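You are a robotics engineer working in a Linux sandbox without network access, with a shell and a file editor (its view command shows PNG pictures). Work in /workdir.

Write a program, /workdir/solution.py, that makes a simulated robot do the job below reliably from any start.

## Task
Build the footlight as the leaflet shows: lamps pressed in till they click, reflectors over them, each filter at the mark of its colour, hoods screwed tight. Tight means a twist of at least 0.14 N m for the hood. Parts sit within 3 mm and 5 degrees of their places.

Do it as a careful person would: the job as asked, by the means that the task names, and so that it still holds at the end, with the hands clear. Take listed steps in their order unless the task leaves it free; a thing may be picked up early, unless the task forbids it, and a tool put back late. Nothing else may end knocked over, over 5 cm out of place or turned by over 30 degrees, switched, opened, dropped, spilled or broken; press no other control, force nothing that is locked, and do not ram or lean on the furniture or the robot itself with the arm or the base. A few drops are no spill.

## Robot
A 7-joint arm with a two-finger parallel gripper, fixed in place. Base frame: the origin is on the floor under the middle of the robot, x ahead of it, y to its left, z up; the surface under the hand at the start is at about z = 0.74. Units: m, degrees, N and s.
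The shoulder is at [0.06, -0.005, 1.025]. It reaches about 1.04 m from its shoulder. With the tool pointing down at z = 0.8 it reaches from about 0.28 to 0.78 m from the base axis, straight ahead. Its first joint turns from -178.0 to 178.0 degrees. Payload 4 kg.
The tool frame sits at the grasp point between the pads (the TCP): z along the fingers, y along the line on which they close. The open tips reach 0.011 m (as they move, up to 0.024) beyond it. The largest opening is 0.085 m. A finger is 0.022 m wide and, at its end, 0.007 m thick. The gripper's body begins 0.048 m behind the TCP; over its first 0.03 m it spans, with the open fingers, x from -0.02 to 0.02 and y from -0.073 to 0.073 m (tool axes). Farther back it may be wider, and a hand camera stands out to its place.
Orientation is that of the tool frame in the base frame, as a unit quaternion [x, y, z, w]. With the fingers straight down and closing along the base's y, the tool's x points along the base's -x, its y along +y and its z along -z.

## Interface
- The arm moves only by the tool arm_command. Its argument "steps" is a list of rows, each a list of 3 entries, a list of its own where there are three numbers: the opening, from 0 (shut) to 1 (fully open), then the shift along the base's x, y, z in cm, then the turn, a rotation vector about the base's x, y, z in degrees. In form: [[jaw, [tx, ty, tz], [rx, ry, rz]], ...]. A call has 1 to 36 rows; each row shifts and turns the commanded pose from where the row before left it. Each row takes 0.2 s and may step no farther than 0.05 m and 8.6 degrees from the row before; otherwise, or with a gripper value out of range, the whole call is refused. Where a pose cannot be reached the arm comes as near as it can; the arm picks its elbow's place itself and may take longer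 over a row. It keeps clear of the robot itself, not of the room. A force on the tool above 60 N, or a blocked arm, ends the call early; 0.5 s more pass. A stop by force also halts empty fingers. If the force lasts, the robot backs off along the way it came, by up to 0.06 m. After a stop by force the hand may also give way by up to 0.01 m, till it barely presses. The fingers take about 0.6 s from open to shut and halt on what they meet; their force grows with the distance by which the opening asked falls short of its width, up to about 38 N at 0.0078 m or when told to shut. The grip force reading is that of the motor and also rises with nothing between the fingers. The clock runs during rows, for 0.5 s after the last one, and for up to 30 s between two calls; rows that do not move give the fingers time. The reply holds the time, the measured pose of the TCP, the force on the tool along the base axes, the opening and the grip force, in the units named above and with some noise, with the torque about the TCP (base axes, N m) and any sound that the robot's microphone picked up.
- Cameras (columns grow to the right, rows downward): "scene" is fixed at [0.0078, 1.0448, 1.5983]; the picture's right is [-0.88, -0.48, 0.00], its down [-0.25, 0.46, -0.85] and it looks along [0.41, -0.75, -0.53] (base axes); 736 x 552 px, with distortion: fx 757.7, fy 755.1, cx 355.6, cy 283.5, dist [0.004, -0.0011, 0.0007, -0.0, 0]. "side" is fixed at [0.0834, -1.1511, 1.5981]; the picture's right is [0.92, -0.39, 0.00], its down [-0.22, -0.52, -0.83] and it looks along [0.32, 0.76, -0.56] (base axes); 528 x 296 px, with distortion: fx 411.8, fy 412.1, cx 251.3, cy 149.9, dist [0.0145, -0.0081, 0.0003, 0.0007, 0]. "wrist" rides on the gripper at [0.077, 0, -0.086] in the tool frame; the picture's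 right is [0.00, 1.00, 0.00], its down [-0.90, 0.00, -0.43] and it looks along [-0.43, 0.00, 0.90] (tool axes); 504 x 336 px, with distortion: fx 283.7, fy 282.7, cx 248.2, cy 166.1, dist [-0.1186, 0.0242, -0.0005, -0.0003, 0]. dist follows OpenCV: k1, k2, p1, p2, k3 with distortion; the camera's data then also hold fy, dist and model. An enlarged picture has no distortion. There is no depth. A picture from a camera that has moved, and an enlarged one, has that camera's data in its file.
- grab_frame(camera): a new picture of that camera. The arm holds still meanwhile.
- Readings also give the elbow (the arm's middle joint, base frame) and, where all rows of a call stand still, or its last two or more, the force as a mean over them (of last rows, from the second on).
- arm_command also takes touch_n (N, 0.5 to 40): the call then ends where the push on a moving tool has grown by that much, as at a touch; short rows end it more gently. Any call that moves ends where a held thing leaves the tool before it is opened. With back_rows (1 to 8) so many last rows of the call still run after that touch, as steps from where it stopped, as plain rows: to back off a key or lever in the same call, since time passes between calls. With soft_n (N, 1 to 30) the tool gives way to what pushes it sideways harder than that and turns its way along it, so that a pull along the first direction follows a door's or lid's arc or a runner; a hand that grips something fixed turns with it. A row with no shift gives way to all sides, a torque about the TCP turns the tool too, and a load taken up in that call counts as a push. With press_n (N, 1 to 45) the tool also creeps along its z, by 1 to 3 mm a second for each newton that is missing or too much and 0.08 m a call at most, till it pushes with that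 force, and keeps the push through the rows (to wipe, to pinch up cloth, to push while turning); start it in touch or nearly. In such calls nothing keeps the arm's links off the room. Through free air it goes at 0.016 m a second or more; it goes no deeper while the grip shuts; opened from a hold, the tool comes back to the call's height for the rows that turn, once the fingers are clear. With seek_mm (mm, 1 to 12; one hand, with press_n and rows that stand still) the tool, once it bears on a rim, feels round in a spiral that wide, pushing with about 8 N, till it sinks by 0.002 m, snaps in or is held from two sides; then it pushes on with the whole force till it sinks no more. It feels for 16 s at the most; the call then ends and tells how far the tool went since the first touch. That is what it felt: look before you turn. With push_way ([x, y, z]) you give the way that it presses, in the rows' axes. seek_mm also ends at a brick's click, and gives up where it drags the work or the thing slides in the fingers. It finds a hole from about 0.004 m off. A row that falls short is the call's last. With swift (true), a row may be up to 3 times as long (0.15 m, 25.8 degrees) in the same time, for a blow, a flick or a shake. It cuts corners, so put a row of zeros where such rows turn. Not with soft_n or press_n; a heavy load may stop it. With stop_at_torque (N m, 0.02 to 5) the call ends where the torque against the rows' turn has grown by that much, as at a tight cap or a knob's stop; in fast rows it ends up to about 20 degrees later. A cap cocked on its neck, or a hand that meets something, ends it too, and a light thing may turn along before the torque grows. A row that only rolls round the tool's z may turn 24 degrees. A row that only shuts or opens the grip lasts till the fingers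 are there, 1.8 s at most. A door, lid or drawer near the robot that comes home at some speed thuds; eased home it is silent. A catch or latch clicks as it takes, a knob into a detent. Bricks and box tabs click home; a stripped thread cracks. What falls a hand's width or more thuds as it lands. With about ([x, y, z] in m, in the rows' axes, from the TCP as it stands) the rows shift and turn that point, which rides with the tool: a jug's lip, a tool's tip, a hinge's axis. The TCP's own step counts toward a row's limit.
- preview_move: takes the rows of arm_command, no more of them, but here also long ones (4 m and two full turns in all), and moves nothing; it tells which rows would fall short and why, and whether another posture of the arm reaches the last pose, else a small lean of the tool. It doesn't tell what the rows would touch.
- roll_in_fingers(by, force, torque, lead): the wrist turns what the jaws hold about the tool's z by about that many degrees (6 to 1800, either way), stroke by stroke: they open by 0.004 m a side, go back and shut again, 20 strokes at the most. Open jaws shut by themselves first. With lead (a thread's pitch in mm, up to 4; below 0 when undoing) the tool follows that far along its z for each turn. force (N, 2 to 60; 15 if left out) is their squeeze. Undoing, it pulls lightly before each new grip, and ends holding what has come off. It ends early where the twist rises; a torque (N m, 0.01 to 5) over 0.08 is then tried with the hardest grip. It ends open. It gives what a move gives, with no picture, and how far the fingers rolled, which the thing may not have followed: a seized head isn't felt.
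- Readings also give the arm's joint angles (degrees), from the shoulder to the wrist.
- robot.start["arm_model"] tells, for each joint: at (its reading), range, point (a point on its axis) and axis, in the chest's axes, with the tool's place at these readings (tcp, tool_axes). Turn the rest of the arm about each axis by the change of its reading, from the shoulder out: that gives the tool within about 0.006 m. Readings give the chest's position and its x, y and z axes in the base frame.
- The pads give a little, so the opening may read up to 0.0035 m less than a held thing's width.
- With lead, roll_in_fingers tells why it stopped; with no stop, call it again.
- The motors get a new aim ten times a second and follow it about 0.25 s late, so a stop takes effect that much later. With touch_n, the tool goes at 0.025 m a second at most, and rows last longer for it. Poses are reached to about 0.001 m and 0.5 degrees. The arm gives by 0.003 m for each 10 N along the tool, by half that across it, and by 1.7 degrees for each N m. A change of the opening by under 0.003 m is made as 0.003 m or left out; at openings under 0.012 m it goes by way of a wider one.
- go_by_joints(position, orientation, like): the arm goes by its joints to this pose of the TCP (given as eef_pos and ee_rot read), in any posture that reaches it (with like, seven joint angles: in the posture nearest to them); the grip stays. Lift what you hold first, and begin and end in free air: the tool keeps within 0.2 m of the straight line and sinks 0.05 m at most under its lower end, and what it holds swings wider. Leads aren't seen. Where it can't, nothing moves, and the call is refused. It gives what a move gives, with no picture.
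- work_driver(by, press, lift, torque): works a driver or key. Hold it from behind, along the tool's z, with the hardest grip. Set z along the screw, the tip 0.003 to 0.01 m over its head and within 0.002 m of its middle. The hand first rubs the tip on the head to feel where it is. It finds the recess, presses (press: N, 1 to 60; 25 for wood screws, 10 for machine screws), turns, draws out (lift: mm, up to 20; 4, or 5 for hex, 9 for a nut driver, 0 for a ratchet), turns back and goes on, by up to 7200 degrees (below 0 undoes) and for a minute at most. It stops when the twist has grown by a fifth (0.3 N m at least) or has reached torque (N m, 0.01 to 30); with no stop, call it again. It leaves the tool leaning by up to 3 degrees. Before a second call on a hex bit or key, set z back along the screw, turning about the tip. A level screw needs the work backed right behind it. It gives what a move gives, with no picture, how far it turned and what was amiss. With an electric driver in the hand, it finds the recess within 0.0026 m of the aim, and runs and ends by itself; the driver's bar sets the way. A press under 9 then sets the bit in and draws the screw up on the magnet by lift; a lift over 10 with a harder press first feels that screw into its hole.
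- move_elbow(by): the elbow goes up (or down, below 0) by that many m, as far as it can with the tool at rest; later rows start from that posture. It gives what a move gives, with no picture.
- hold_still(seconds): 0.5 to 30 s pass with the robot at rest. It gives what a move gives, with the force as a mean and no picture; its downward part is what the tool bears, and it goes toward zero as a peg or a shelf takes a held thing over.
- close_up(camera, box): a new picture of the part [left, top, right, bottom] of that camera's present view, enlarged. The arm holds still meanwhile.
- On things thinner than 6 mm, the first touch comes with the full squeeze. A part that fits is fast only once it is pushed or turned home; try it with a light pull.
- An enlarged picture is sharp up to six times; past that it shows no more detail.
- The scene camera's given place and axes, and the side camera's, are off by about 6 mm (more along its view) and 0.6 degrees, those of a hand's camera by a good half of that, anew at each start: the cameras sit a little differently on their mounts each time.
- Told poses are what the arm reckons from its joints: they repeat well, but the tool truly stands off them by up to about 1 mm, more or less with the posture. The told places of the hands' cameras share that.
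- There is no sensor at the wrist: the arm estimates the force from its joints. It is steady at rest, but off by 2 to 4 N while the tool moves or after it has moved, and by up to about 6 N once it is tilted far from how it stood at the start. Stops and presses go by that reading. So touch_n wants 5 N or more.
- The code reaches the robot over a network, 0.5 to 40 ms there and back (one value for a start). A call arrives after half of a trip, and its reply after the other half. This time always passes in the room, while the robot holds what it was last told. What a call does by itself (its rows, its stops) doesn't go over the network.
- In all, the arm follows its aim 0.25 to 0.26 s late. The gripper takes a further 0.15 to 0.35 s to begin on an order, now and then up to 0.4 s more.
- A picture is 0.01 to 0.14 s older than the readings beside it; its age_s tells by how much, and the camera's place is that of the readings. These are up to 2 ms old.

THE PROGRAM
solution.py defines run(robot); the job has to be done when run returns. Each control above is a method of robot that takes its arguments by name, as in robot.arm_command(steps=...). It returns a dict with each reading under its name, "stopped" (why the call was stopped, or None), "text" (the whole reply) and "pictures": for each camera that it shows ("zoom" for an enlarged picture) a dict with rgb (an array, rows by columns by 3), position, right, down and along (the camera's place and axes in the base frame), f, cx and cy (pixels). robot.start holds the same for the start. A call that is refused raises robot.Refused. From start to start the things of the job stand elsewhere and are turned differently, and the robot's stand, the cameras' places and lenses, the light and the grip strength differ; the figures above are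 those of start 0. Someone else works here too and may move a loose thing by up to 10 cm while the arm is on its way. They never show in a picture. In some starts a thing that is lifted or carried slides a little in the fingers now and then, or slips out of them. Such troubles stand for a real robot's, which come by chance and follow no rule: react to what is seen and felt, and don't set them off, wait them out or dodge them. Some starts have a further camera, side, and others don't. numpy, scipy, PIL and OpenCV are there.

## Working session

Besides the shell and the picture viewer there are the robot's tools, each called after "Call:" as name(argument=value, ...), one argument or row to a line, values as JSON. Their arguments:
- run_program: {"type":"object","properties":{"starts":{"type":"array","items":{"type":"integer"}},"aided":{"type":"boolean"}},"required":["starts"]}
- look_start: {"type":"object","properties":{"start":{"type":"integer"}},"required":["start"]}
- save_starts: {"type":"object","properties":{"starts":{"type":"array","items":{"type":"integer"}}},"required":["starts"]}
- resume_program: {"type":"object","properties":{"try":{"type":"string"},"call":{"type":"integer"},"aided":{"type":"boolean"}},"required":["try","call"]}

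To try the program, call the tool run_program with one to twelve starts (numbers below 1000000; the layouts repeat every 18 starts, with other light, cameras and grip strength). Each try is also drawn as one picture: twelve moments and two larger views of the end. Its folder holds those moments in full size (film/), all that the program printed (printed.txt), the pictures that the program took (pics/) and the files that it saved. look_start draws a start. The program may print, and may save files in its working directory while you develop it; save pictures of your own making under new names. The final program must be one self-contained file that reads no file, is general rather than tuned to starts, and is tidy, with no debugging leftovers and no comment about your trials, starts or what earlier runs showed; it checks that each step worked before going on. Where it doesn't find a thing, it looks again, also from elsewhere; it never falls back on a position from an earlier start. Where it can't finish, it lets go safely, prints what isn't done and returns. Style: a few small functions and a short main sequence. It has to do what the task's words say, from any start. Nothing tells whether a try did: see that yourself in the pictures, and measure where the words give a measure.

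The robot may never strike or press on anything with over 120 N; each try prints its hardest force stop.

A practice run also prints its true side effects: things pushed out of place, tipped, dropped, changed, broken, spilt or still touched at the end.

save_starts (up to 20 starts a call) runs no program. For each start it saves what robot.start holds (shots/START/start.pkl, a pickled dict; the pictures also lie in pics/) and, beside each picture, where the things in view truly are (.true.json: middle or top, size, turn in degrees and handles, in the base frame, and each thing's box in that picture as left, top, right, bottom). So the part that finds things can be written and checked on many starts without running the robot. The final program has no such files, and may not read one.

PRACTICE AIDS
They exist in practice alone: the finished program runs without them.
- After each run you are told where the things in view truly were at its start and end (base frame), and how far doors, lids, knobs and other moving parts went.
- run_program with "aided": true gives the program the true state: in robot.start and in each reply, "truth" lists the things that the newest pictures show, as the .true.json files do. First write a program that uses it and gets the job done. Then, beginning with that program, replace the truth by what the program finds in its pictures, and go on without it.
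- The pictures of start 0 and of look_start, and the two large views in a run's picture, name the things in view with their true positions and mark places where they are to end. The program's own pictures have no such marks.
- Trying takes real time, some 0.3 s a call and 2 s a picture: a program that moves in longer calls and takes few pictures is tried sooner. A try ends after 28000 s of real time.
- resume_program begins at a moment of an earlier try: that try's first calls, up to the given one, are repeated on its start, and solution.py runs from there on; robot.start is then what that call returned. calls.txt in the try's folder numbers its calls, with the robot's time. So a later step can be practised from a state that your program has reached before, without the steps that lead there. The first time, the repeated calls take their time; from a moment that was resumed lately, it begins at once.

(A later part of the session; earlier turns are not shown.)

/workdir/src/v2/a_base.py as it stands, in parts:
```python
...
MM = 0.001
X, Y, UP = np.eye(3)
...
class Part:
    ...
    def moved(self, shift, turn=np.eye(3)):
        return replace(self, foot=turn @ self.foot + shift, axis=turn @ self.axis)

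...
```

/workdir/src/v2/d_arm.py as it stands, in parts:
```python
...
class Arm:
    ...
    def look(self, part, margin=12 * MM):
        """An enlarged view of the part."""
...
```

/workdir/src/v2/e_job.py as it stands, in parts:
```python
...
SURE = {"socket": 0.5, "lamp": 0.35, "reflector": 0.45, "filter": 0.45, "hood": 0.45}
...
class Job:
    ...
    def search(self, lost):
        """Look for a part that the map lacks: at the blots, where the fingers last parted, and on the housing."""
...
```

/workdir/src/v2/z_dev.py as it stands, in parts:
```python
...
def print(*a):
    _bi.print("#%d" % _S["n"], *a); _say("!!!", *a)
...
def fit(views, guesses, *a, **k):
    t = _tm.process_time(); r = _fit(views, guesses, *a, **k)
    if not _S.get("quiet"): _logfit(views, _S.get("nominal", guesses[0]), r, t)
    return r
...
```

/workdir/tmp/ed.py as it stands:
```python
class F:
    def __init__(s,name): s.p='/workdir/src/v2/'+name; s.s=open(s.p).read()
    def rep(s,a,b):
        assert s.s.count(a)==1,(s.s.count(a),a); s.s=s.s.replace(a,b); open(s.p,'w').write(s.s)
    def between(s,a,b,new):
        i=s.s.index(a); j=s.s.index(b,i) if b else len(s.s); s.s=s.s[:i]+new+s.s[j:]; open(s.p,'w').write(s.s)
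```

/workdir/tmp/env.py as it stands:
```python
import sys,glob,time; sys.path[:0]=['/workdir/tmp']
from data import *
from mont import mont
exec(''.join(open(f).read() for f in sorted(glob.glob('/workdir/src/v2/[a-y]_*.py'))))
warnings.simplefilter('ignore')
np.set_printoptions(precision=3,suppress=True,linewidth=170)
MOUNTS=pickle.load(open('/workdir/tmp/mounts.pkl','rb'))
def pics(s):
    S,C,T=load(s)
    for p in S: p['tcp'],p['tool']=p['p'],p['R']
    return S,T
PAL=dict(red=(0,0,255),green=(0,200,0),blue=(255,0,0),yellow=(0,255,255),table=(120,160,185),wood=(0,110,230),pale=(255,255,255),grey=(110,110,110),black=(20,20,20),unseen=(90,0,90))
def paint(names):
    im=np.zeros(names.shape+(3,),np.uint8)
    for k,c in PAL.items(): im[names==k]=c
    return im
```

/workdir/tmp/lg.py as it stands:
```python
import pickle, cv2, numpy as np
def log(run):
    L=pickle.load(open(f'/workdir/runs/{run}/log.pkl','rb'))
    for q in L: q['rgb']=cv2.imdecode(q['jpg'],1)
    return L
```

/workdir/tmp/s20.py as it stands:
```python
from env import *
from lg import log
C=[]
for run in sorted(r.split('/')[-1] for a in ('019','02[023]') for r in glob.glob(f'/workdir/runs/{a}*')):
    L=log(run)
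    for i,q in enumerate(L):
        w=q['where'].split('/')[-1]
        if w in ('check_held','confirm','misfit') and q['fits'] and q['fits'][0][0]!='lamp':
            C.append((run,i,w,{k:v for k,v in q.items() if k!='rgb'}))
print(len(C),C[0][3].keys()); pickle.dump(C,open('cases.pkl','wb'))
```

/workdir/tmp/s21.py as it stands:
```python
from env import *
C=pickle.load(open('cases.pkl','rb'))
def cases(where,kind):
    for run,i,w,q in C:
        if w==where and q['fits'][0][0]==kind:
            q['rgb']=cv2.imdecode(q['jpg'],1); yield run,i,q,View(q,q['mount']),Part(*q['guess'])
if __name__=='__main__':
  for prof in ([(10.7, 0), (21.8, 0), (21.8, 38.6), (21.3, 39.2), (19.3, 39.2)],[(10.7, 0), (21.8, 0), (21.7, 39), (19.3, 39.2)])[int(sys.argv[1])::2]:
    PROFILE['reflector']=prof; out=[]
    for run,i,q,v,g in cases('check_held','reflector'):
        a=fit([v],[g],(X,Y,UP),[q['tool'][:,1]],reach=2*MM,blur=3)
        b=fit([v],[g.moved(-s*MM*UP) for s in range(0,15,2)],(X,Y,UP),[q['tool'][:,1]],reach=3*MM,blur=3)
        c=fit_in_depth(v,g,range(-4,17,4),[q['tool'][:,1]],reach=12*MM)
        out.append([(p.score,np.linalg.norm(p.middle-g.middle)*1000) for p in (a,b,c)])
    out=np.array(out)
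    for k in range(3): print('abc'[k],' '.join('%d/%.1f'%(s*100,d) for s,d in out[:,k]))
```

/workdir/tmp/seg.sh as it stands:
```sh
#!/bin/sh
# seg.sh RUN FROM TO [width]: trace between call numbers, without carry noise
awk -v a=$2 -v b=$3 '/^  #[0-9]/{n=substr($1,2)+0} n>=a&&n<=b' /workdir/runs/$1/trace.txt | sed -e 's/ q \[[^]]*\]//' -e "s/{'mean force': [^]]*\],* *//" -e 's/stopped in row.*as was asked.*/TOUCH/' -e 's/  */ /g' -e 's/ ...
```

Call:
run_program(
  starts=[58,59,60,61,62,63,64,71],
)

```text
start 58: the program ran to its end; ended at 1001 s after 516 calls; force stops 0; side effects: none; picture: runs/024_start58/film.png
truly, at the start (base frame, m): footlight housing middle [0.439, -0.279, 0.768], turned -2.0 degrees; reflector middle [0.6, 0.084, 0.76], turned 41.0 degrees; red filter middle [0.69, -0.26, 0.75], turned 134.0 degrees; reflector middle [0.589, -0.023, 0.76], turned -109.0 degrees; green filter middle [0.706, -0.501, 0.75], turned 173.0 degrees; reflector middle [0.735, 0.103, 0.76], turned -104.0 degrees; blue filter middle [0.699, -0.144, 0.75], turned -122.0 degrees; reflector middle [0.744, 0.002, 0.76], turned 14.0 degrees; yellow filter middle [0.669, -0.343, 0.75], turned -119.0 degrees; lamp middle [0.333, 0.026, 0.748], turned 33.0 degrees; hood middle [0.434, -0.399, 0.77], turned -173.0 degrees; lamp middle [0.438, -0.01, 0.748], turned -169.0 degrees; hood middle [0.478, -0.626, 0.77], turned 117.0 degrees; lamp middle [0.511, -0.004, 0.763], turned -91.0 degrees; hood middle [0.552, -0.517, 0.77], turned 64.0 degrees; lamp middle [0.437, -0.088, 0.748], turned 155.0 degrees
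truly, at the end (base frame, m): footlight housing middle [0.439, -0.279, 0.768], turned -2.0 degrees; reflector middle [0.482, -0.282, 0.807], turned 2.0 degrees; red filter middle [0.31, -0.276, 0.831], turned -157.0 degrees; reflector middle [0.568, -0.284, 0.807], turned -133.0 degrees; green filter middle [0.395, -0.278, 0.831], turned 112.0 degrees; reflector middle [0.395, -0.278, 0.807], turned -117.0 degrees; blue filter middle [0.482, -0.282, 0.831], turned -140.0 degrees; reflector middle [0.31, -0.276, 0.807], turned 48.0 degrees; yellow filter middle [0.569, -0.284, 0.831], turned -118.0 degrees; lamp middle [0.568, -0.284, 0.804], turned -105.0 degrees; hood middle [0.568, -0.284, 0.81], turned -156.0 degrees; lamp middle [0.482, -0.281, 0.804], turned -82.0 degrees; hood middle [0.396, -0.278, 0.81], turned -164.0 degrees; lamp middle [0.31, -0.275, 0.804], turned -132.0 degrees; hood middle [0.482, -0.281, 0.81], turned 78.0 degrees; lamp middle [0.396, -0.278, 0.804], turned 5.0 degrees
real 1078 s, cpu 51 s

start 59: the program ran to its end; ended at 998 s after 538 calls; force stops 0; side effects: none; picture: runs/024_start59/film.png
truly, at the start (base frame, m): footlight housing middle [0.42, -0.206, 0.768], turned -12.0 degrees; reflector middle [0.606, 0.166, 0.76], turned 30.0 degrees; red filter middle [0.698, -0.162, 0.75], turned -111.0 degrees; reflector middle [0.577, -0.037, 0.76], turned 112.0 degrees; green filter middle [0.701, -0.344, 0.75], turned -87.0 degrees; reflector middle [0.76, 0.218, 0.76], turned -145.0 degrees; blue filter middle [0.688, -0.084, 0.75], turned 151.0 degrees; reflector middle [0.669, 0.08, 0.76], turned 149.0 degrees; yellow filter middle [0.667, -0.269, 0.75], turned 116.0 degrees; lamp middle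 [0.567, 0.259, 0.748], turned 143.0 degrees; hood middle [0.496, -0.494, 0.77], turned -137.0 degrees; lamp middle [0.396, 0.16, 0.748], turned -142.0 degrees; hood middle [0.425, -0.597, 0.77], turned 72.0 degrees; lamp middle [0.609, 0.095, 0.748], turned 104.0 degrees; hood middle [0.547, -0.376, 0.77], turned -18.0 degrees; lamp middle [0.492, 0.005, 0.748], turned 162.0 degrees
truly, at the end (base frame, m): footlight housing middle [0.419, -0.206, 0.768], turned -12.0 degrees; reflector middle [0.461, -0.216, 0.807], turned -10.0 degrees; red filter middle [0.294, -0.18, 0.831], turned -113.0 degrees; reflector middle [0.545, -0.233, 0.807], turned 92.0 degrees; green filter middle [0.378, -0.197, 0.831], turned -13.0 degrees; reflector middle [0.293, -0.18, 0.807], turned -58.0 degrees; blue filter middle [0.462, -0.216, 0.831], turned 134.0 degrees; reflector middle [0.378, -0.197, 0.807], turned 114.0 degrees; yellow filter middle [0.546, -0.233, 0.831], turned 114.0 degrees; lamp middle [0.293, -0.18, 0.804], turned -31.0 degrees; hood middle [0.461, -0.215, 0.81], turned -117.0 degrees; lamp middle [0.545, -0.233, 0.804], turned -101.0 degrees; hood middle [0.377, -0.197, 0.81], turned 176.0 degrees; lamp middle [0.377, -0.197, 0.804], turned -28.0 degrees; hood middle [0.545, -0.233, 0.81], turned -22.0 degrees; lamp middle [0.461, -0.215, 0.804], turned -168.0 degrees
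#111 Mishap: the lamp is not where it was
real 1102 s, cpu 61 s

start 60: the program ran to its end; ended at 1075 s after 558 calls; force stops 0; side effects: none; picture: runs/024_start60/film.png
truly, at the start (base frame, m): footlight housing middle [0.558, -0.202, 0.768], turned -96.0 degrees; reflector middle [0.707, 0.214, 0.76], turned -95.0 degrees; red filter middle [0.681, -0.179, 0.75], turned -91.0 degrees; reflector middle [0.648, 0.074, 0.76], turned -122.0 degrees; green filter middle [0.75, -0.351, 0.75], turned -146.0 degrees; reflector middle [0.79, 0.09, 0.76], turned 14.0 degrees; blue filter middle [0.73, -0.11, 0.75], turned 31.0 degrees; reflector middle [0.708, -0.003, 0.76], turned -21.0 degrees; yellow filter middle [0.716, -0.274, 0.75], turned -67.0 degrees; lamp middle [0.614, 0.226, 0.748], turned -29.0 degrees; hood middle [0.417, -0.387, 0.77], turned 138.0 degrees; lamp middle [0.465, 0.161, 0.748], turned -119.0 degrees; hood middle [0.569, -0.469, 0.77], turned -170.0 degrees; lamp middle [0.447, 0.006, 0.748], turned 119.0 degrees; hood middle [0.693, -0.483, 0.77], turned 67.0 degrees; lamp middle [0.516, 0.039, 0.748], turned 121.0 degrees
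truly, at the end (base frame, m): footlight housing middle [0.558, -0.202, 0.768], turned -96.0 degrees; reflector middle [0.562, -0.159, 0.807], turned -126.0 degrees; red filter middle [0.572, -0.073, 0.831], turned -85.0 degrees; reflector middle [0.544, -0.33, 0.807], turned -160.0 degrees; green filter middle [0.561, -0.159, 0.831], turned -122.0 degrees; reflector middle [0.572, -0.073, 0.807], turned 0.0 degrees; blue filter middle [0.553, -0.244, 0.831], turned 15.0 degrees; reflector middle [0.553, -0.245, 0.807], turned -44.0 degrees; yellow filter middle [0.544, -0.33, 0.831], turned -77.0 degrees; hood middle [0.544, -0.33, 0.81], turned 150.0 degrees; hood middle [0.553, -0.244, 0.81], turned -169.0 degrees; hood middle [0.562, -0.159, 0.81], turned 55.0 degrees; hood middle [0.571, -0.073, 0.81], turned 35.0 degrees; lamp rack middle [0.573, 0.127, 0.748], turned -90.0 degrees; footlight leaflet middle [0.907, -0.176, 0.873], turned -90.0 degrees
#127 Mishap: the lamp is not where it was
#223 Mishap: stopped in row 4: the held thing left the tool; the commanded pose is now the measured one
real 1172 s, cpu 68 s

start 61: the program ran to its end; ended at 903 s after 458 calls; force stops 0; side effects: none; picture: runs/024_start61/film.png
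truly, at the start (base frame, m): footlight housing middle [0.518, -0.078, 0.768], turned -97.0 degrees; reflector middle [0.647, 0.306, 0.76], turned 28.0 degrees; red filter middle [0.643, -0.056, 0.75], turned -113.0 degrees; reflector middle [0.645, 0.143, 0.76], turned 173.0 degrees; green filter middle [0.65, -0.209, 0.75], turned 3.0 degrees; reflector middle [0.731, 0.3, 0.76], turned -115.0 degrees; blue filter middle [0.718, -0.011, 0.75], turned 138.0 degrees; reflector middle [0.741, 0.208, 0.76], turned 117.0 degrees; yellow filter middle [0.718, -0.086, 0.75], turned 162.0 degrees; lamp middle [0.545, 0.259, 0.748], turned -93.0 degrees; hood middle [0.501, -0.351, 0.77], turned 116.0 degrees; lamp middle [0.607, 0.22, 0.748], turned -142.0 degrees; hood middle [0.344, -0.361, 0.77], turned 110.0 degrees; lamp middle [0.398, 0.147, 0.763], turned -85.0 degrees; hood middle [0.677, -0.329, 0.77], turned -59.0 degrees; lamp middle [0.506, 0.19, 0.748], turned 135.0 degrees
truly, at the end (base frame, m): footlight housing middle [0.519, -0.078, 0.768], turned -97.0 degrees; reflector middle [0.513, -0.121, 0.807], turned -11.0 degrees; red filter middle [0.534, 0.05, 0.831], turned -102.0 degrees; reflector middle [0.502, -0.206, 0.807], turned 138.0 degrees; green filter middle [0.524, -0.035, 0.831], turned 17.0 degrees; reflector middle [0.534, 0.05, 0.807], turned -132.0 degrees; blue filter middle [0.513, -0.121, 0.831], turned 126.0 degrees; reflector middle [0.524, -0.035, 0.807], turned 98.0 degrees; yellow filter middle [0.502, -0.206, 0.831], turned 146.0 degrees; hood middle [0.513, -0.121, 0.81], turned 108.0 degrees; hood middle [0.503, -0.206, 0.81], turned 118.0 degrees; hood middle [0.524, -0.035, 0.81], turned -81.0 degrees; hood middle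 [0.534, 0.05, 0.81], turned 74.0 degrees; lamp rack middle [0.396, 0.169, 0.748], turned -85.0 degrees; footlight leaflet middle [0.872, -0.088, 0.873], turned -90.0 degrees
real 1026 s, cpu 43 s

start 62: the program ran to its end; ended at 997 s after 515 calls; force stops 0; side effects: none; picture: runs/024_start62/film.png
truly, at the start (base frame, m): footlight housing middle [0.504, -0.21, 0.768], turned 71.0 degrees; reflector middle [0.59, 0.121, 0.76], turned 47.0 degrees; red filter middle [0.659, -0.157, 0.75], turned -3.0 degrees; reflector middle [0.625, 0.029, 0.76], turned 25.0 degrees; green filter middle [0.726, -0.315, 0.75], turned -85.0 degrees; reflector middle [0.646, 0.206, 0.76], turned 84.0 degrees; blue filter middle [0.689, -0.057, 0.75], turned 91.0 degrees; reflector middle [0.72, 0.115, 0.76], turned 114.0 degrees; yellow filter middle [0.661, -0.275, 0.75], turned -97.0 degrees; lamp middle [0.471, 0.262, 0.748], turned -23.0 degrees; hood middle [0.364, -0.493, 0.77], turned -78.0 degrees; lamp middle [0.515, 0.13, 0.763], turned -93.0 degrees; hood middle [0.478, -0.495, 0.77], turned -124.0 degrees; lamp middle [0.304, 0.028, 0.748], turned 51.0 degrees; hood middle [0.613, -0.468, 0.77], turned -58.0 degrees; lamp middle [0.349, 0.03, 0.748], turned -64.0 degrees
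truly, at the end (base frame, m): footlight housing middle [0.505, -0.21, 0.768], turned 71.0 degrees; reflector middle [0.546, -0.087, 0.807], turned 31.0 degrees; red filter middle [0.464, -0.332, 0.831], turned -26.0 degrees; reflector middle [0.518, -0.168, 0.807], turned 3.0 degrees; green filter middle [0.49, -0.25, 0.831], turned -75.0 degrees; reflector middle [0.49, -0.25, 0.807], turned 39.0 degrees; blue filter middle [0.518, -0.168, 0.831], turned 107.0 degrees; reflector middle [0.463, -0.331, 0.807], turned 69.0 degrees; yellow filter middle [0.546, -0.087, 0.831], turned -84.0 degrees; lamp middle [0.491, -0.25, 0.804], turned -86.0 degrees; hood middle [0.546, -0.087, 0.81], turned -5.0 degrees; hood middle [0.518, -0.169, 0.81], turned -140.0 degrees; lamp middle [0.546, -0.087, 0.804], turned -42.0 degrees; hood middle [0.491, -0.25, 0.81], turned -92.0 degrees; lamp middle [0.518, -0.169, 0.804], turned -78.0 degrees; hood middle [0.463, -0.332, 0.81], turned -139.0 degrees
#59 Mishap: the lamp is not where it was
real 1107 s, cpu 56 s

start 63: the program ran to its end; ended at 979 s after 496 calls; force stops 0; side effects: none; picture: runs/024_start63/film.png
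truly, at the start (base frame, m): footlight housing middle [0.543, -0.213, 0.768], turned -92.0 degrees; reflector middle [0.664, 0.287, 0.76], turned 118.0 degrees; red filter middle [0.694, -0.114, 0.75], turned -87.0 degrees; reflector middle [0.654, 0.101, 0.76], turned -149.0 degrees; green filter middle [0.659, -0.306, 0.75], turned -111.0 degrees; reflector middle [0.758, 0.191, 0.76], turned -16.0 degrees; blue filter middle [0.658, -0.019, 0.75], turned 108.0 degrees; reflector middle [0.794, 0.098, 0.76], turned 35.0 degrees; yellow filter middle [0.696, -0.195, 0.75], turned -139.0 degrees; lamp middle [0.649, 0.046, 0.748], turned 177.0 degrees; hood middle [0.391, -0.39, 0.77], turned -99.0 degrees; lamp middle [0.469, 0.043, 0.748], turned -44.0 degrees; hood middle [0.403, -0.501, 0.77], turned 150.0 degrees; lamp middle [0.58, 0.06, 0.748], turned 148.0 degrees; hood middle [0.697, -0.458, 0.77], turned -76.0 degrees; lamp middle [0.444, -0.034, 0.748], turned 6.0 degrees
truly, at the end (base frame, m): footlight housing middle [0.543, -0.213, 0.768], turned -92.0 degrees; reflector middle [0.543, -0.255, 0.807], turned 68.0 degrees; red filter middle [0.547, -0.084, 0.831], turned -88.0 degrees; reflector middle [0.539, -0.341, 0.807], turned 170.0 degrees; green filter middle [0.546, -0.17, 0.831], turned -103.0 degrees; reflector middle [0.545, -0.17, 0.807], turned -48.0 degrees; blue filter middle [0.543, -0.256, 0.831], turned 83.0 degrees; reflector middle [0.547, -0.083, 0.807], turned -10.0 degrees; yellow filter middle [0.54, -0.341, 0.831], turned -156.0 degrees; lamp middle [0.547, -0.084, 0.804], turned 51.0 degrees; hood middle [0.54, -0.342, 0.81], turned -85.0 degrees; lamp middle [0.542, -0.256, 0.804], turned -145.0 degrees; hood middle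 [0.542, -0.256, 0.81], turned 165.0 degrees; lamp middle [0.545, -0.17, 0.804], turned -77.0 degrees; hood middle [0.547, -0.084, 0.81], turned -94.0 degrees; lamp middle [0.54, -0.342, 0.804], turned -77.0 degrees
real 1084 s, cpu 55 s

start 64: the program ran to its end; ended at 928 s after 472 calls; force stops 0; side effects: none; picture: runs/024_start64/film.png
truly, at the start (base frame, m): footlight housing middle [0.438, -0.242, 0.768], turned 176.0 degrees; reflector middle [0.676, 0.142, 0.76], turned 36.0 degrees; red filter middle [0.596, -0.096, 0.75], turned -106.0 degrees; reflector middle [0.65, 0.049, 0.76], turned -63.0 degrees; green filter middle [0.707, -0.333, 0.75], turned -106.0 degrees; reflector middle [0.689, 0.242, 0.76], turned -103.0 degrees; blue filter middle [0.64, -0.024, 0.75], turned -100.0 degrees; reflector middle [0.814, 0.071, 0.76], turned 58.0 degrees; yellow filter middle [0.693, -0.223, 0.75], turned -133.0 degrees; lamp middle [0.598, 0.145, 0.748], turned 105.0 degrees; hood middle [0.433, -0.431, 0.77], turned -19.0 degrees; lamp middle [0.423, 0.124, 0.763], turned -88.0 degrees; hood middle [0.595, -0.527, 0.77], turned 36.0 degrees; lamp middle [0.49, 0.102, 0.748], turned -69.0 degrees; hood middle [0.599, -0.43, 0.77], turned -69.0 degrees; lamp middle [0.554, -0.019, 0.748], turned -23.0 degrees
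truly, at the end (base frame, m): footlight housing middle [0.438, -0.242, 0.768], turned 176.0 degrees; reflector middle [0.394, -0.239, 0.807], turned -8.0 degrees; red filter middle [0.567, -0.25, 0.831], turned -121.0 degrees; reflector middle [0.309, -0.234, 0.807], turned -104.0 degrees; green filter middle [0.48, -0.245, 0.831], turned -109.0 degrees; reflector middle [0.48, -0.245, 0.807], turned -149.0 degrees; blue filter middle [0.394, -0.24, 0.831], turned -129.0 degrees; reflector middle [0.566, -0.25, 0.807], turned 74.0 degrees; yellow filter middle [0.309, -0.234, 0.831], turned 102.0 degrees; lamp middle [0.566, -0.25, 0.804], turned 51.0 degrees; hood middle [0.309, -0.234, 0.81], turned -8.0 degrees; lamp middle [0.309, -0.234, 0.804], turned -137.0 degrees; hood middle [0.48, -0.245, 0.81], turned 53.0 degrees; lamp middle [0.395, -0.239, 0.804], turned -31.0 degrees; hood middle [0.395, -0.239, 0.81], turned -4.0 degrees; lamp middle [0.48, -0.245, 0.804], turned 63.0 degrees
real 1035 s, cpu 46 s

start 71: the program ran to its end; ended at 1004 s after 515 calls; force stops 0; side effects: none; picture: runs/024_start71/film.png
truly, at the start (base frame, m): footlight housing middle [0.552, -0.191, 0.768], turned -89.0 degrees; reflector middle [0.597, 0.119, 0.76], turned -160.0 degrees; red filter middle [0.682, -0.131, 0.75], turned -84.0 degrees; reflector middle [0.617, 0.044, 0.76], turned -178.0 degrees; green filter middle [0.667, -0.375, 0.75], turned -85.0 degrees; reflector middle [0.736, 0.154, 0.76], turned 68.0 degrees; blue filter middle [0.714, -0.061, 0.75], turned -110.0 degrees; reflector middle [0.756, 0.068, 0.76], turned -71.0 degrees; yellow filter middle [0.669, -0.304, 0.75], turned -103.0 degrees; lamp middle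 [0.368, 0.064, 0.748], turned -105.0 degrees; hood middle [0.447, -0.452, 0.77], turned 8.0 degrees; lamp middle [0.482, 0.146, 0.748], turned 59.0 degrees; hood middle [0.503, -0.622, 0.77], turned -50.0 degrees; lamp middle [0.383, 0.129, 0.748], turned 20.0 degrees; hood middle [0.608, -0.513, 0.77], turned -91.0 degrees; lamp middle [0.44, -0.067, 0.748], turned -177.0 degrees
truly, at the end (base frame, m): footlight housing middle [0.552, -0.191, 0.768], turned -89.0 degrees; reflector middle [0.554, -0.32, 0.807], turned -171.0 degrees; red filter middle [0.55, -0.062, 0.831], turned -50.0 degrees; reflector middle [0.552, -0.233, 0.807], turned 140.0 degrees; green filter middle [0.55, -0.148, 0.831], turned -70.0 degrees; reflector middle [0.551, -0.147, 0.807], turned 41.0 degrees; blue filter middle [0.553, -0.233, 0.831], turned -98.0 degrees; reflector middle [0.549, -0.062, 0.807], turned -82.0 degrees; yellow filter middle [0.555, -0.32, 0.831], turned -124.0 degrees; hood middle [0.554, -0.32, 0.81], turned 27.0 degrees; hood middle [0.551, -0.148, 0.81], turned -44.0 degrees; hood middle [0.553, -0.234, 0.81], turned -88.0 degrees; hood middle [0.549, -0.062, 0.81], turned 53.0 degrees; lamp rack middle [0.523, 0.127, 0.748], turned -90.0 degrees; footlight leaflet middle [0.855, -0.23, 0.873], turned -90.0 degrees
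real 1117 s, cpu 54 s
```

View /workdir/runs/024_start71/film.png

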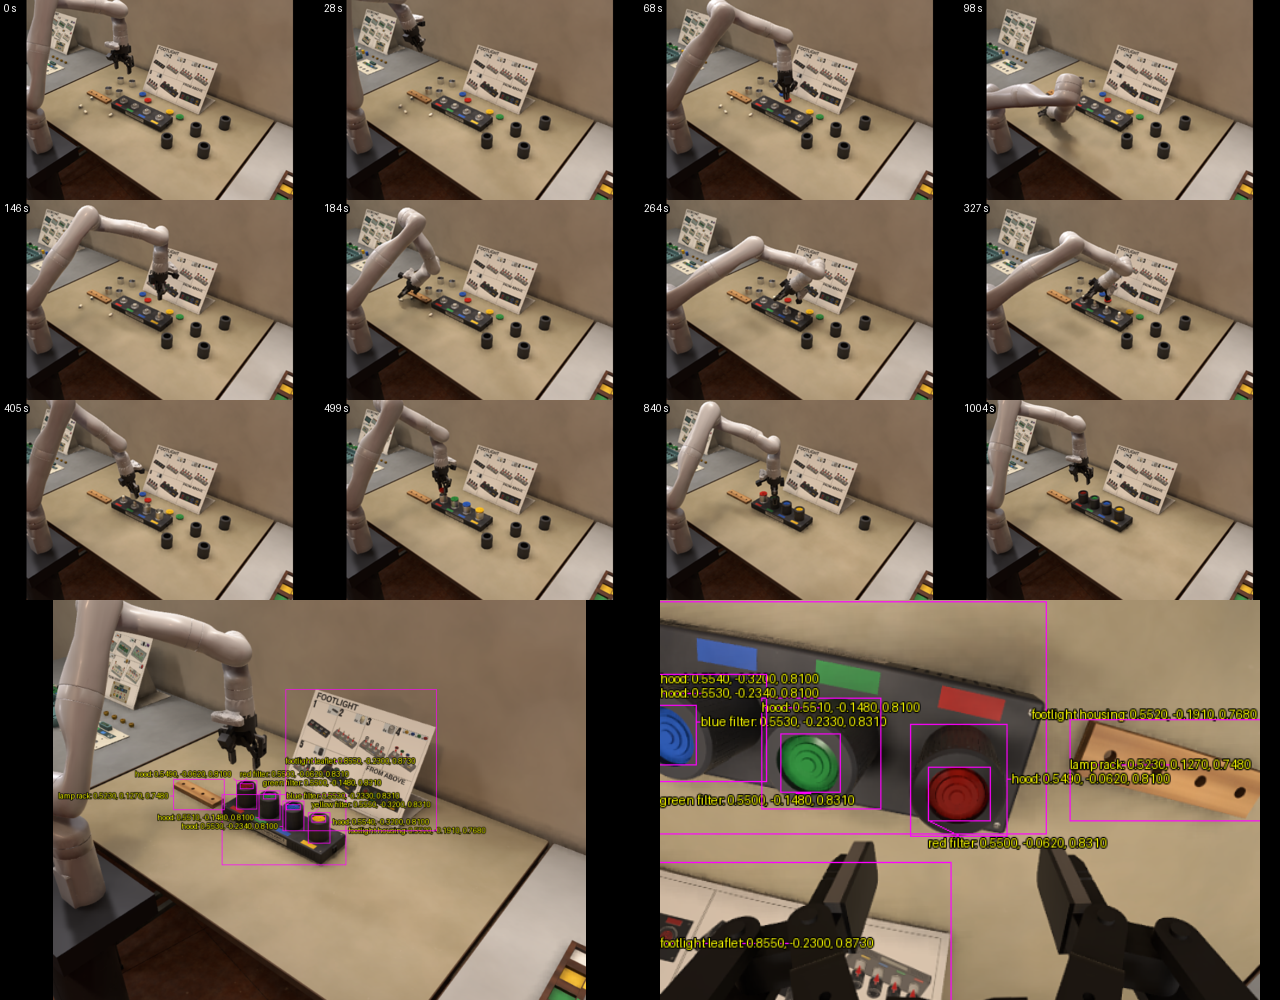

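```bash
cd /workdir; cp -r src/v2 src/v2_024; cat > tmp/stat.py <<'E'
import re,glob,sys,collections,numpy as np
S=collections.defaultdict(list); ev=collections.Counter(); forces=collections.Counter()
for f in sorted(g for a in sys.argv[1:] for g in glob.glob(f'/workdir/runs/{a}*/trace.txt')):
    t=open(f).read(); r=f.split('/')[-2][-2:]
    for m in re.finditer(r'fit\[(\d+)\] (\w+) (\w+) (-?[\d.]+) \[.*?\] d \[(.*?)\] ax \[(.*?)\]',t):
        d=np.array(m[5].split(),float); ax=np.array(m[6].split(),float)
        S[m[2],m[3]].append((float(m[4]),np.hypot(*d[:2]),d[2],r+':'+m[1]))
    for k in ('== straighten','seek_mm','== put_aside','go_b','preview','== search'): ev[k]+=t.count(k)
    for m in re.finditer(r"'press_n': (\d+)\}.*snap",t): forces[m[1]]+=1
    for l in t.split('\n'):
        m=re.search(r' F \[(.*?)\]',l)
        if m and 'press_n' not in l and np.linalg.norm(np.array(m[1].split(),float))>12: print(r,l[:130])
for k,v in sorted(S.items()):
    v.sort(); print(*k,len(v),'low',*['%.2f(%s)'%(x[0],x[3]) for x in v[:4]],'| lat max',*['%.1f(%s)'%(x[1],x[3]) for x in sorted(v,key=lambda x:-x[1])[:2]],'| dz %.1f..%.1f'%(min(x[2] for x in v),max(x[2] for x in v)))
print(ev,forces)
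E
python3 tmp/stat.py 023 024 | cut -c1-200 | tail -50
```

```text
check_held filter 62 low 0.56(59:87) 0.57(71:76) 0.58(64:69) 0.58(63:75) | lat max 2.1(59:91) 1.5(58:71) | dz -9.9..2.5
check_held hood 60 low 0.68(59:105) 0.72(64:82) 0.76(64:87) 0.77(57:112) | lat max 1.9(57:117) 1.2(54:98) | dz -20.3..1.0
check_held lamp 64 low 0.39(62:55) 0.40(55:56) 0.44(71:24) 0.45(59:59) | lat max 1.0(62:51) 1.0(55:60) | dz -2.6..2.8
check_held reflector 62 low 0.64(63:59) 0.65(57:58) 0.68(57:53) 0.68(57:77) | lat max 6.3(57:57) 2.1(57:77) | dz -12.9..1.5
confirm filter 120 low 0.57(54:70) 0.58(54:69) 0.62(57:92) 0.63(59:86) | lat max 5.1(62:85) 5.1(62:77) | dz 0.0..0.0
confirm hood 120 low 0.68(50:114) 0.81(54:92) 0.82(52:95) 0.82(61:83) | lat max 8.2(62:89) 4.3(62:104) | dz 0.0..0.0
confirm lamp 192 low 0.05(55:38) 0.05(60:32) 0.07(59:30) 0.14(62:22) | lat max 8.1(59:30) 5.3(51:22) | dz 0.0..0.0
confirm reflector 124 low 0.42(50:70) 0.70(50:53) 0.71(50:78) 0.73(59:61) | lat max 5.9(62:57) 5.0(62:61) | dz 0.0..0.0
find_housing socket 144 low 0.85(51:17) 0.85(51:18) 0.85(51:20) 0.86(64:19) | lat max 9.9(50:16) 9.3(50:15) | dz -6.4..8.1
inspect lamp 102 low 0.41(52:28) 0.43(52:26) 0.45(54:21) 0.46(64:25) | lat max 11.0(55:37) 8.5(63:21) | dz 0.0..14.8
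inspect reflector 2 low 0.83(50:68) 0.87(57:72) | lat max 2.8(50:68) 1.1(57:72) | dz -2.1..-2.1
misfit filter 61 low 0.73(54:80) 0.75(51:86) 0.77(64:74) 0.77(59:80) | lat max 2.1(57:90) 2.1(57:95) | dz -2.0..2.5
misfit hood 120 low 0.67(59:106) 0.74(59:101) 0.76(57:109) 0.76(51:104) | lat max 1.7(57:118) 1.4(50:103) | dz -1.3..0.7
misfit lamp 65 low 0.47(58:36) 0.47(58:44) 0.47(59:28) 0.47(57:28) | lat max 4.8(57:28) 3.3(61:29) | dz -2.3..1.7
misfit reflector 63 low 0.86(59:76) 0.87(61:44) 0.88(54:52) 0.88(57:50) | lat max 1.5(60:84) 1.3(55:73) | dz -1.2..1.3
Counter({'go_b': 42, '== put_aside': 30, 'seek_mm': 10, '== straighten': 3, 'preview': 0, '== search': 0}) Counter({'25': 34, '15': 28})
```

```bash
cd /workdir; grep -H 'check_held' runs/02[34]*/trace.txt | sed -e 's/\[ */[/g' -e 's/  */ /g' -e 's/runs.02._start//' -e 's/.trace.txt//' | awk '{s=$0; sub(/.* d \[/,"",s); sub(/\].*/,"",s); n=split(s,a," "); if (a[3]<-3.5) print}' | cut -c1-120; for f in runs/02[34]*/trace.txt; do grep -B2 'seek_mm' $f | grep -v '^--' | sed -e 's/ q \[[^]]*\]//' -e 's/\[ */[/g' -e 's/  */ /g' -e 's/stopped in row.*as was asked.*/TOUCH/' | grep 'touch_n\|seek' | cut -c1-140 | sed "s|^|${f:14:2}|"; done; tmp/seg.sh 023_start57 70 108 130
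```

```text
50: fit[88] check_held filter 0.73 [425.5 -235.5 850.4] d [-0.4 -0.3 -5.6] ax [1 -1 99] 0s
57: fit[57] check_held reflector 0.68 [502. -76. 853.5] d [-6.3 0.3 -7.1] ax [2 0 99] 0s
60: fit[117] check_held hood 0.88 [562.3 -160.4 871.2] d [0.7 -0.8 -20.3] ax [0 0 99] 0s
62: fit[59] check_held reflector 0.75 [545.5 -88.6 847.7] d [-0.1 -0.7 -12.9] ax [0 0 99] 0s
64: fit[61] check_held filter 0.66 [309.6 -234. 845.4] d [0.8 0.6 -9.9] ax [3 2 99] 0s
51 #124 arm_ 3 {'touch_n': 6} t167 [519.6 -282.7 832.4] F [-2.2 -0.6 2.7] gap 15.9 TOUCH
51 #125 arm_ 6 {'press_n': 9, 'seek_mm': 5} t171 [521.5 -283.6 825.8] F [-3. -0.3 3.5] gap 15.9 stopped in row 6: it sank and bears again, or 
55 #231 arm_ 3 {'touch_n': 6} t331 [597.5 -212.5 823.4] F [-0.5 1.2 -3.9] gap 16.1 TOUCH
55 #232 arm_ 6 {'press_n': 9, 'seek_mm': 5} t344 [596.1 -212.6 816.5] F [-0.6 -0.5 -1.6] gap 16.1 stopped in row 6: it sank and bears again, o
56 #278 arm_ 9 {'touch_n': 6} t352 [428.7 -49.7 827.4] F [-0.2 -2. 5.2] gap 43.9 TOUCH
56 #279 arm_ 6 {'press_n': 9, 'seek_mm': 5} t370 [427.3 -50.5 820. ] F [2.6 3.5 9.6] gap 43.9 {'mean force': [2.17, -1.23, 11.83], 'the tool w
57 #279 arm_ 9 {'touch_n': 6} t350 [513.6 -77.9 850.9] F [-1.7 1.2 1.7] gap 43.2 TOUCH
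57 #280 arm_ 6 {'press_n': 9, 'seek_mm': 5} t355 [507.4 -76.5 819.5] F [-1.6 -0.6 -0.4] gap 42.8 stopped in row 6: it sank and bears again, or
57 #284 arm_ 9 {'touch_n': 6} t359 [512.9 -77.7 850. ] F [-2.1 -0.8 1.4] gap 42.8 TOUCH
57 #285 arm_ 6 {'press_n': 9, 'seek_mm': 5} t364 [507.1 -77.2 819.6] F [-1.5 -1.8 1.4] gap 42.8 stopped in row 6: it sank and bears again, or 
58 #90 arm_ 3 {'touch_n': 6} t126 [562.1 -299.5 824.2] F [-1.2 -0.6 -2.7] gap 15.6 TOUCH
58 #91 arm_ 6 {'press_n': 9, 'seek_mm': 5} t144 [559.8 -301.5 816.9] F [4.6 6. 6.6] gap 15.6 {'mean force': [-1.52, -1.87, 5.05], 'the tool we
60 #68 arm_ 3 {'touch_n': 6} t97 [535.4 -345.8 822.1] F [1.1 1.2 -1.7] gap 15.9 TOUCH
60 #69 arm_ 6 {'press_n': 9, 'seek_mm': 5} t114 [533.8 -345.1 817.2] F [4.2 0. 5.2] gap 15.9 {'mean force': [1.96, 1.44, 4.81], 'the tool went
60 #103 arm_ 3 {'touch_n': 6} t159 [551.7 -263.2 824. ] F [0.5 -0.3 -2.7] gap 15.9 TOUCH
60 #104 arm_ 6 {'press_n': 9, 'seek_mm': 5} t176 [550. -264.1 817.5] F [7.6 6.3 3.6] gap 15.9 {'mean force': [1.68, 0.85, 4.87], 'the tool wen
62 #197 arm_ 3 {'touch_n': 6} t271 [492.9 -269.3 823.1] F [1.1 -1.3 -1.6] gap 16.0 TOUCH
62 #198 arm_ 6 {'press_n': 9, 'seek_mm': 5} t274 [492.1 -269.7 817.5] F [1.3 -0.2 -0.9] gap 16.0 stopped in row 6: it sank and bears again, or
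71 #71 arm_ 3 {'touch_n': 6} t111 [552.1 -334.1 824.4] F [-0.2 3.6 0.2] gap 16.1 TOUCH
71 #72 arm_ 6 {'press_n': 9, 'seek_mm': 5} t128 [551.2 -335.5 818.8] F [9.9 9.3 6.7] gap 16.1 {'mean force': [0.35, 0.96, 7.52], 'the tool wen
 fit[24] inspect lamp 0.60 [384.1 259.2 748. ] d [-6.1 -1.4 0. ] ax [31 -94 0]
== pick lamp [384.1 259.2 748. ]
 chose psi 76 tilt 45 stretch 0.41
 fit[25] confirm lamp 0.60 [384.4 259.5 748. ] d [0.4 0.2 0. ] ax [31 -94 0]
 #78 arm_ 6 low t112 [388.5 247.5 766.2] F [-3.1 -1.1 0.6] gap 26.4 
 fit[26] confirm lamp 0.45 [384.2 259.6 748. ] d [-0.2 0.1 0. ] ax [31 -94 0]
== put_on lamp [518.2 -249.1 805.2] socket yellow [518.2 -249.1 791.5]
 chose psi 58 tilt -45 stretch 0.67
 fit[27] check_held lamp 0.60 [519. -249.1 832.9] d [0.4 -0.6 0.3] ax [0 0 99]
 #86 arm_ 3 low t122 [533.4 -238.1 818.1] F [-2.4 0.1 -1. ] gap 15.6 TOUCH
 fit[28] misfit lamp 0.47 [521.9 -246.1 806.9] d [3.8 3. 1.7] ax [-3 -3 99]
== straighten lamp [518.2 -249.1 805.2] socket yellow [518.2 -249.1 791.5]
 chose psi -90 tilt 0 stretch 0.53
 #95 arm_ 11 low t136 [518.1 -249.7 826.9] F [0.2 0.2 1.3] gap 30.0 
 #102 arm_ 11 low t150 [518.3 -249.3 826.8] F [-1.5 -0.2 0.8] gap 30.0 
 fit[29] misfit lamp 0.65 [518.1 -249.4 804.2] d [-0. -0.3 -1. ] ax [-8 2 99]
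== press_home socket yellow [518.2 -249.1 791.5] click
 chose psi 0 tilt 0 stretch 0.53
```

```bash
cd /workdir/tmp; cat > e7.py <<'E'
from ed import F
j=F('e_job.py')
j.between('''        slid = [part.moved(''','''        if seen.score > SURE[part.kind]:
            self.held''','''        slid = [part.moved(-slide * MM * UP) for slide in range(0, 25, 4)]
        if part.kind == "lamp":
            seen = fit([arm.look(part)], slid[:3], (UP, 0.3 * across), reach=2 * MM)
        elif part.kind == "reflector":
            seen = fit([arm.look(part, 20 * MM)], slid, (UP, 0.3 * across), [across], reach=2 * MM)
        else:
            seen = fit([arm.look(part, 20 * MM)], slid, (X, Y, UP), [across], reach=10 * MM)
''')
E
python3 e7.py; cat > s28.py <<'E'
from s21 import *
pc=lambda a: np.percentile(a,[0,3,10,50,90,97,100]).round(2)
for kind in sys.argv[1:]:
    out=[]; last=None; t=time.time()
    for run,i,q,v,g in cases('check_held',kind):
        if last==(run,i-1): continue
        last=(run,i); y=q['tool'][:,1]; x=np.cross(y,UP); slid=[g.moved(-s*MM*UP) for s in range(0,25,4)]
        b=fit([v],slid,(UP,.3*y),[y],reach=2*MM) if kind=='reflector' else fit([v],slid,(X,Y,UP),[y],reach=10*MM)
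        out.append((b.score,(b.middle-g.middle)[2]*1000,(b.middle-g.middle)@x*1000))
    out=np.array(out); print(kind,len(out),'score',pc(out[:,0]),'dz',np.sort(out[:,1])[[0,1,2,3,4,5,-1]].round(1),'dx',pc(out[:,2]),'%.1fs'%((time.time()-t)/len(out)),flush=True)
E
sed -i "s/('019','02\[023\]')/('019','02[0234]')/" s20.py; python3 s20.py | cut -c1-10; python3 s28.py reflector hood > a.txt & python3 s28.py filter > b.txt; wait; cat a.txt b.txt; awk 'length>120{print FILENAME":"FNR": "length}' ../src/v2/[a-y]_*.py | sed 's/.*v2.//' | tr '\n' ' '
```

```text
1128 dict_
reflector 92 score [0.57 0.65 0.71 0.79 0.95 0.98 0.99] dz [-12.9  -3.3  -2.9  -1.9  -1.7  -1.7   1.2] dx [-0. -0. -0.  0.  0.  0.  0.] 0.2s
hood 76 score [0.67 0.72 0.77 0.84 0.92 0.94 0.94] dz [-20.2  -0.6  -0.6  -0.5  -0.5  -0.5   1. ] dx [-1.85 -1.13 -0.92 -0.3   0.11  0.27  0.54] 0.3s
filter 80 score [0.56 0.57 0.59 0.66 0.75 0.84 0.87] dz [-12.4  -5.2  -2.9  -2.8  -2.4  -2.3   0.8] dx [-0.81 -0.66 -0.32  0.38  1.35  1.84  2.44] 0.5s
b_vision.py:86: 123 b_vision.py:126: 126 c_map.py:23: 122 d_arm.py:124: 121 e_job.py:49: 123 e_job.py:335: 121 
```

```bash
cd /workdir/tmp; python3 - <<'E'
from lg import log
import cv2,numpy as np,glob
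print(sorted(glob.glob('/workdir/runs/00[1-3]*/pics/*zoom*.png'))[:6])
L=log('024_start61'); q=L[6]
ims=[cv2.resize(L[i]['rgb'][...,::-1],None,fx=1.3,fy=1.3) for i in (3,8)]
im=cv2.imread('/workdir/start0/pics/000_scene.png'); print(im.shape)
cv2.imwrite('o.png',np.hstack([cv2.rotate(i,cv2.ROTATE_180) for i in ims]))
E
```

```text
['/workdir/runs/002_start0/pics/001_zoom.png', '/workdir/runs/002_start0/pics/006_zoom.png']
(552, 736, 3)
```

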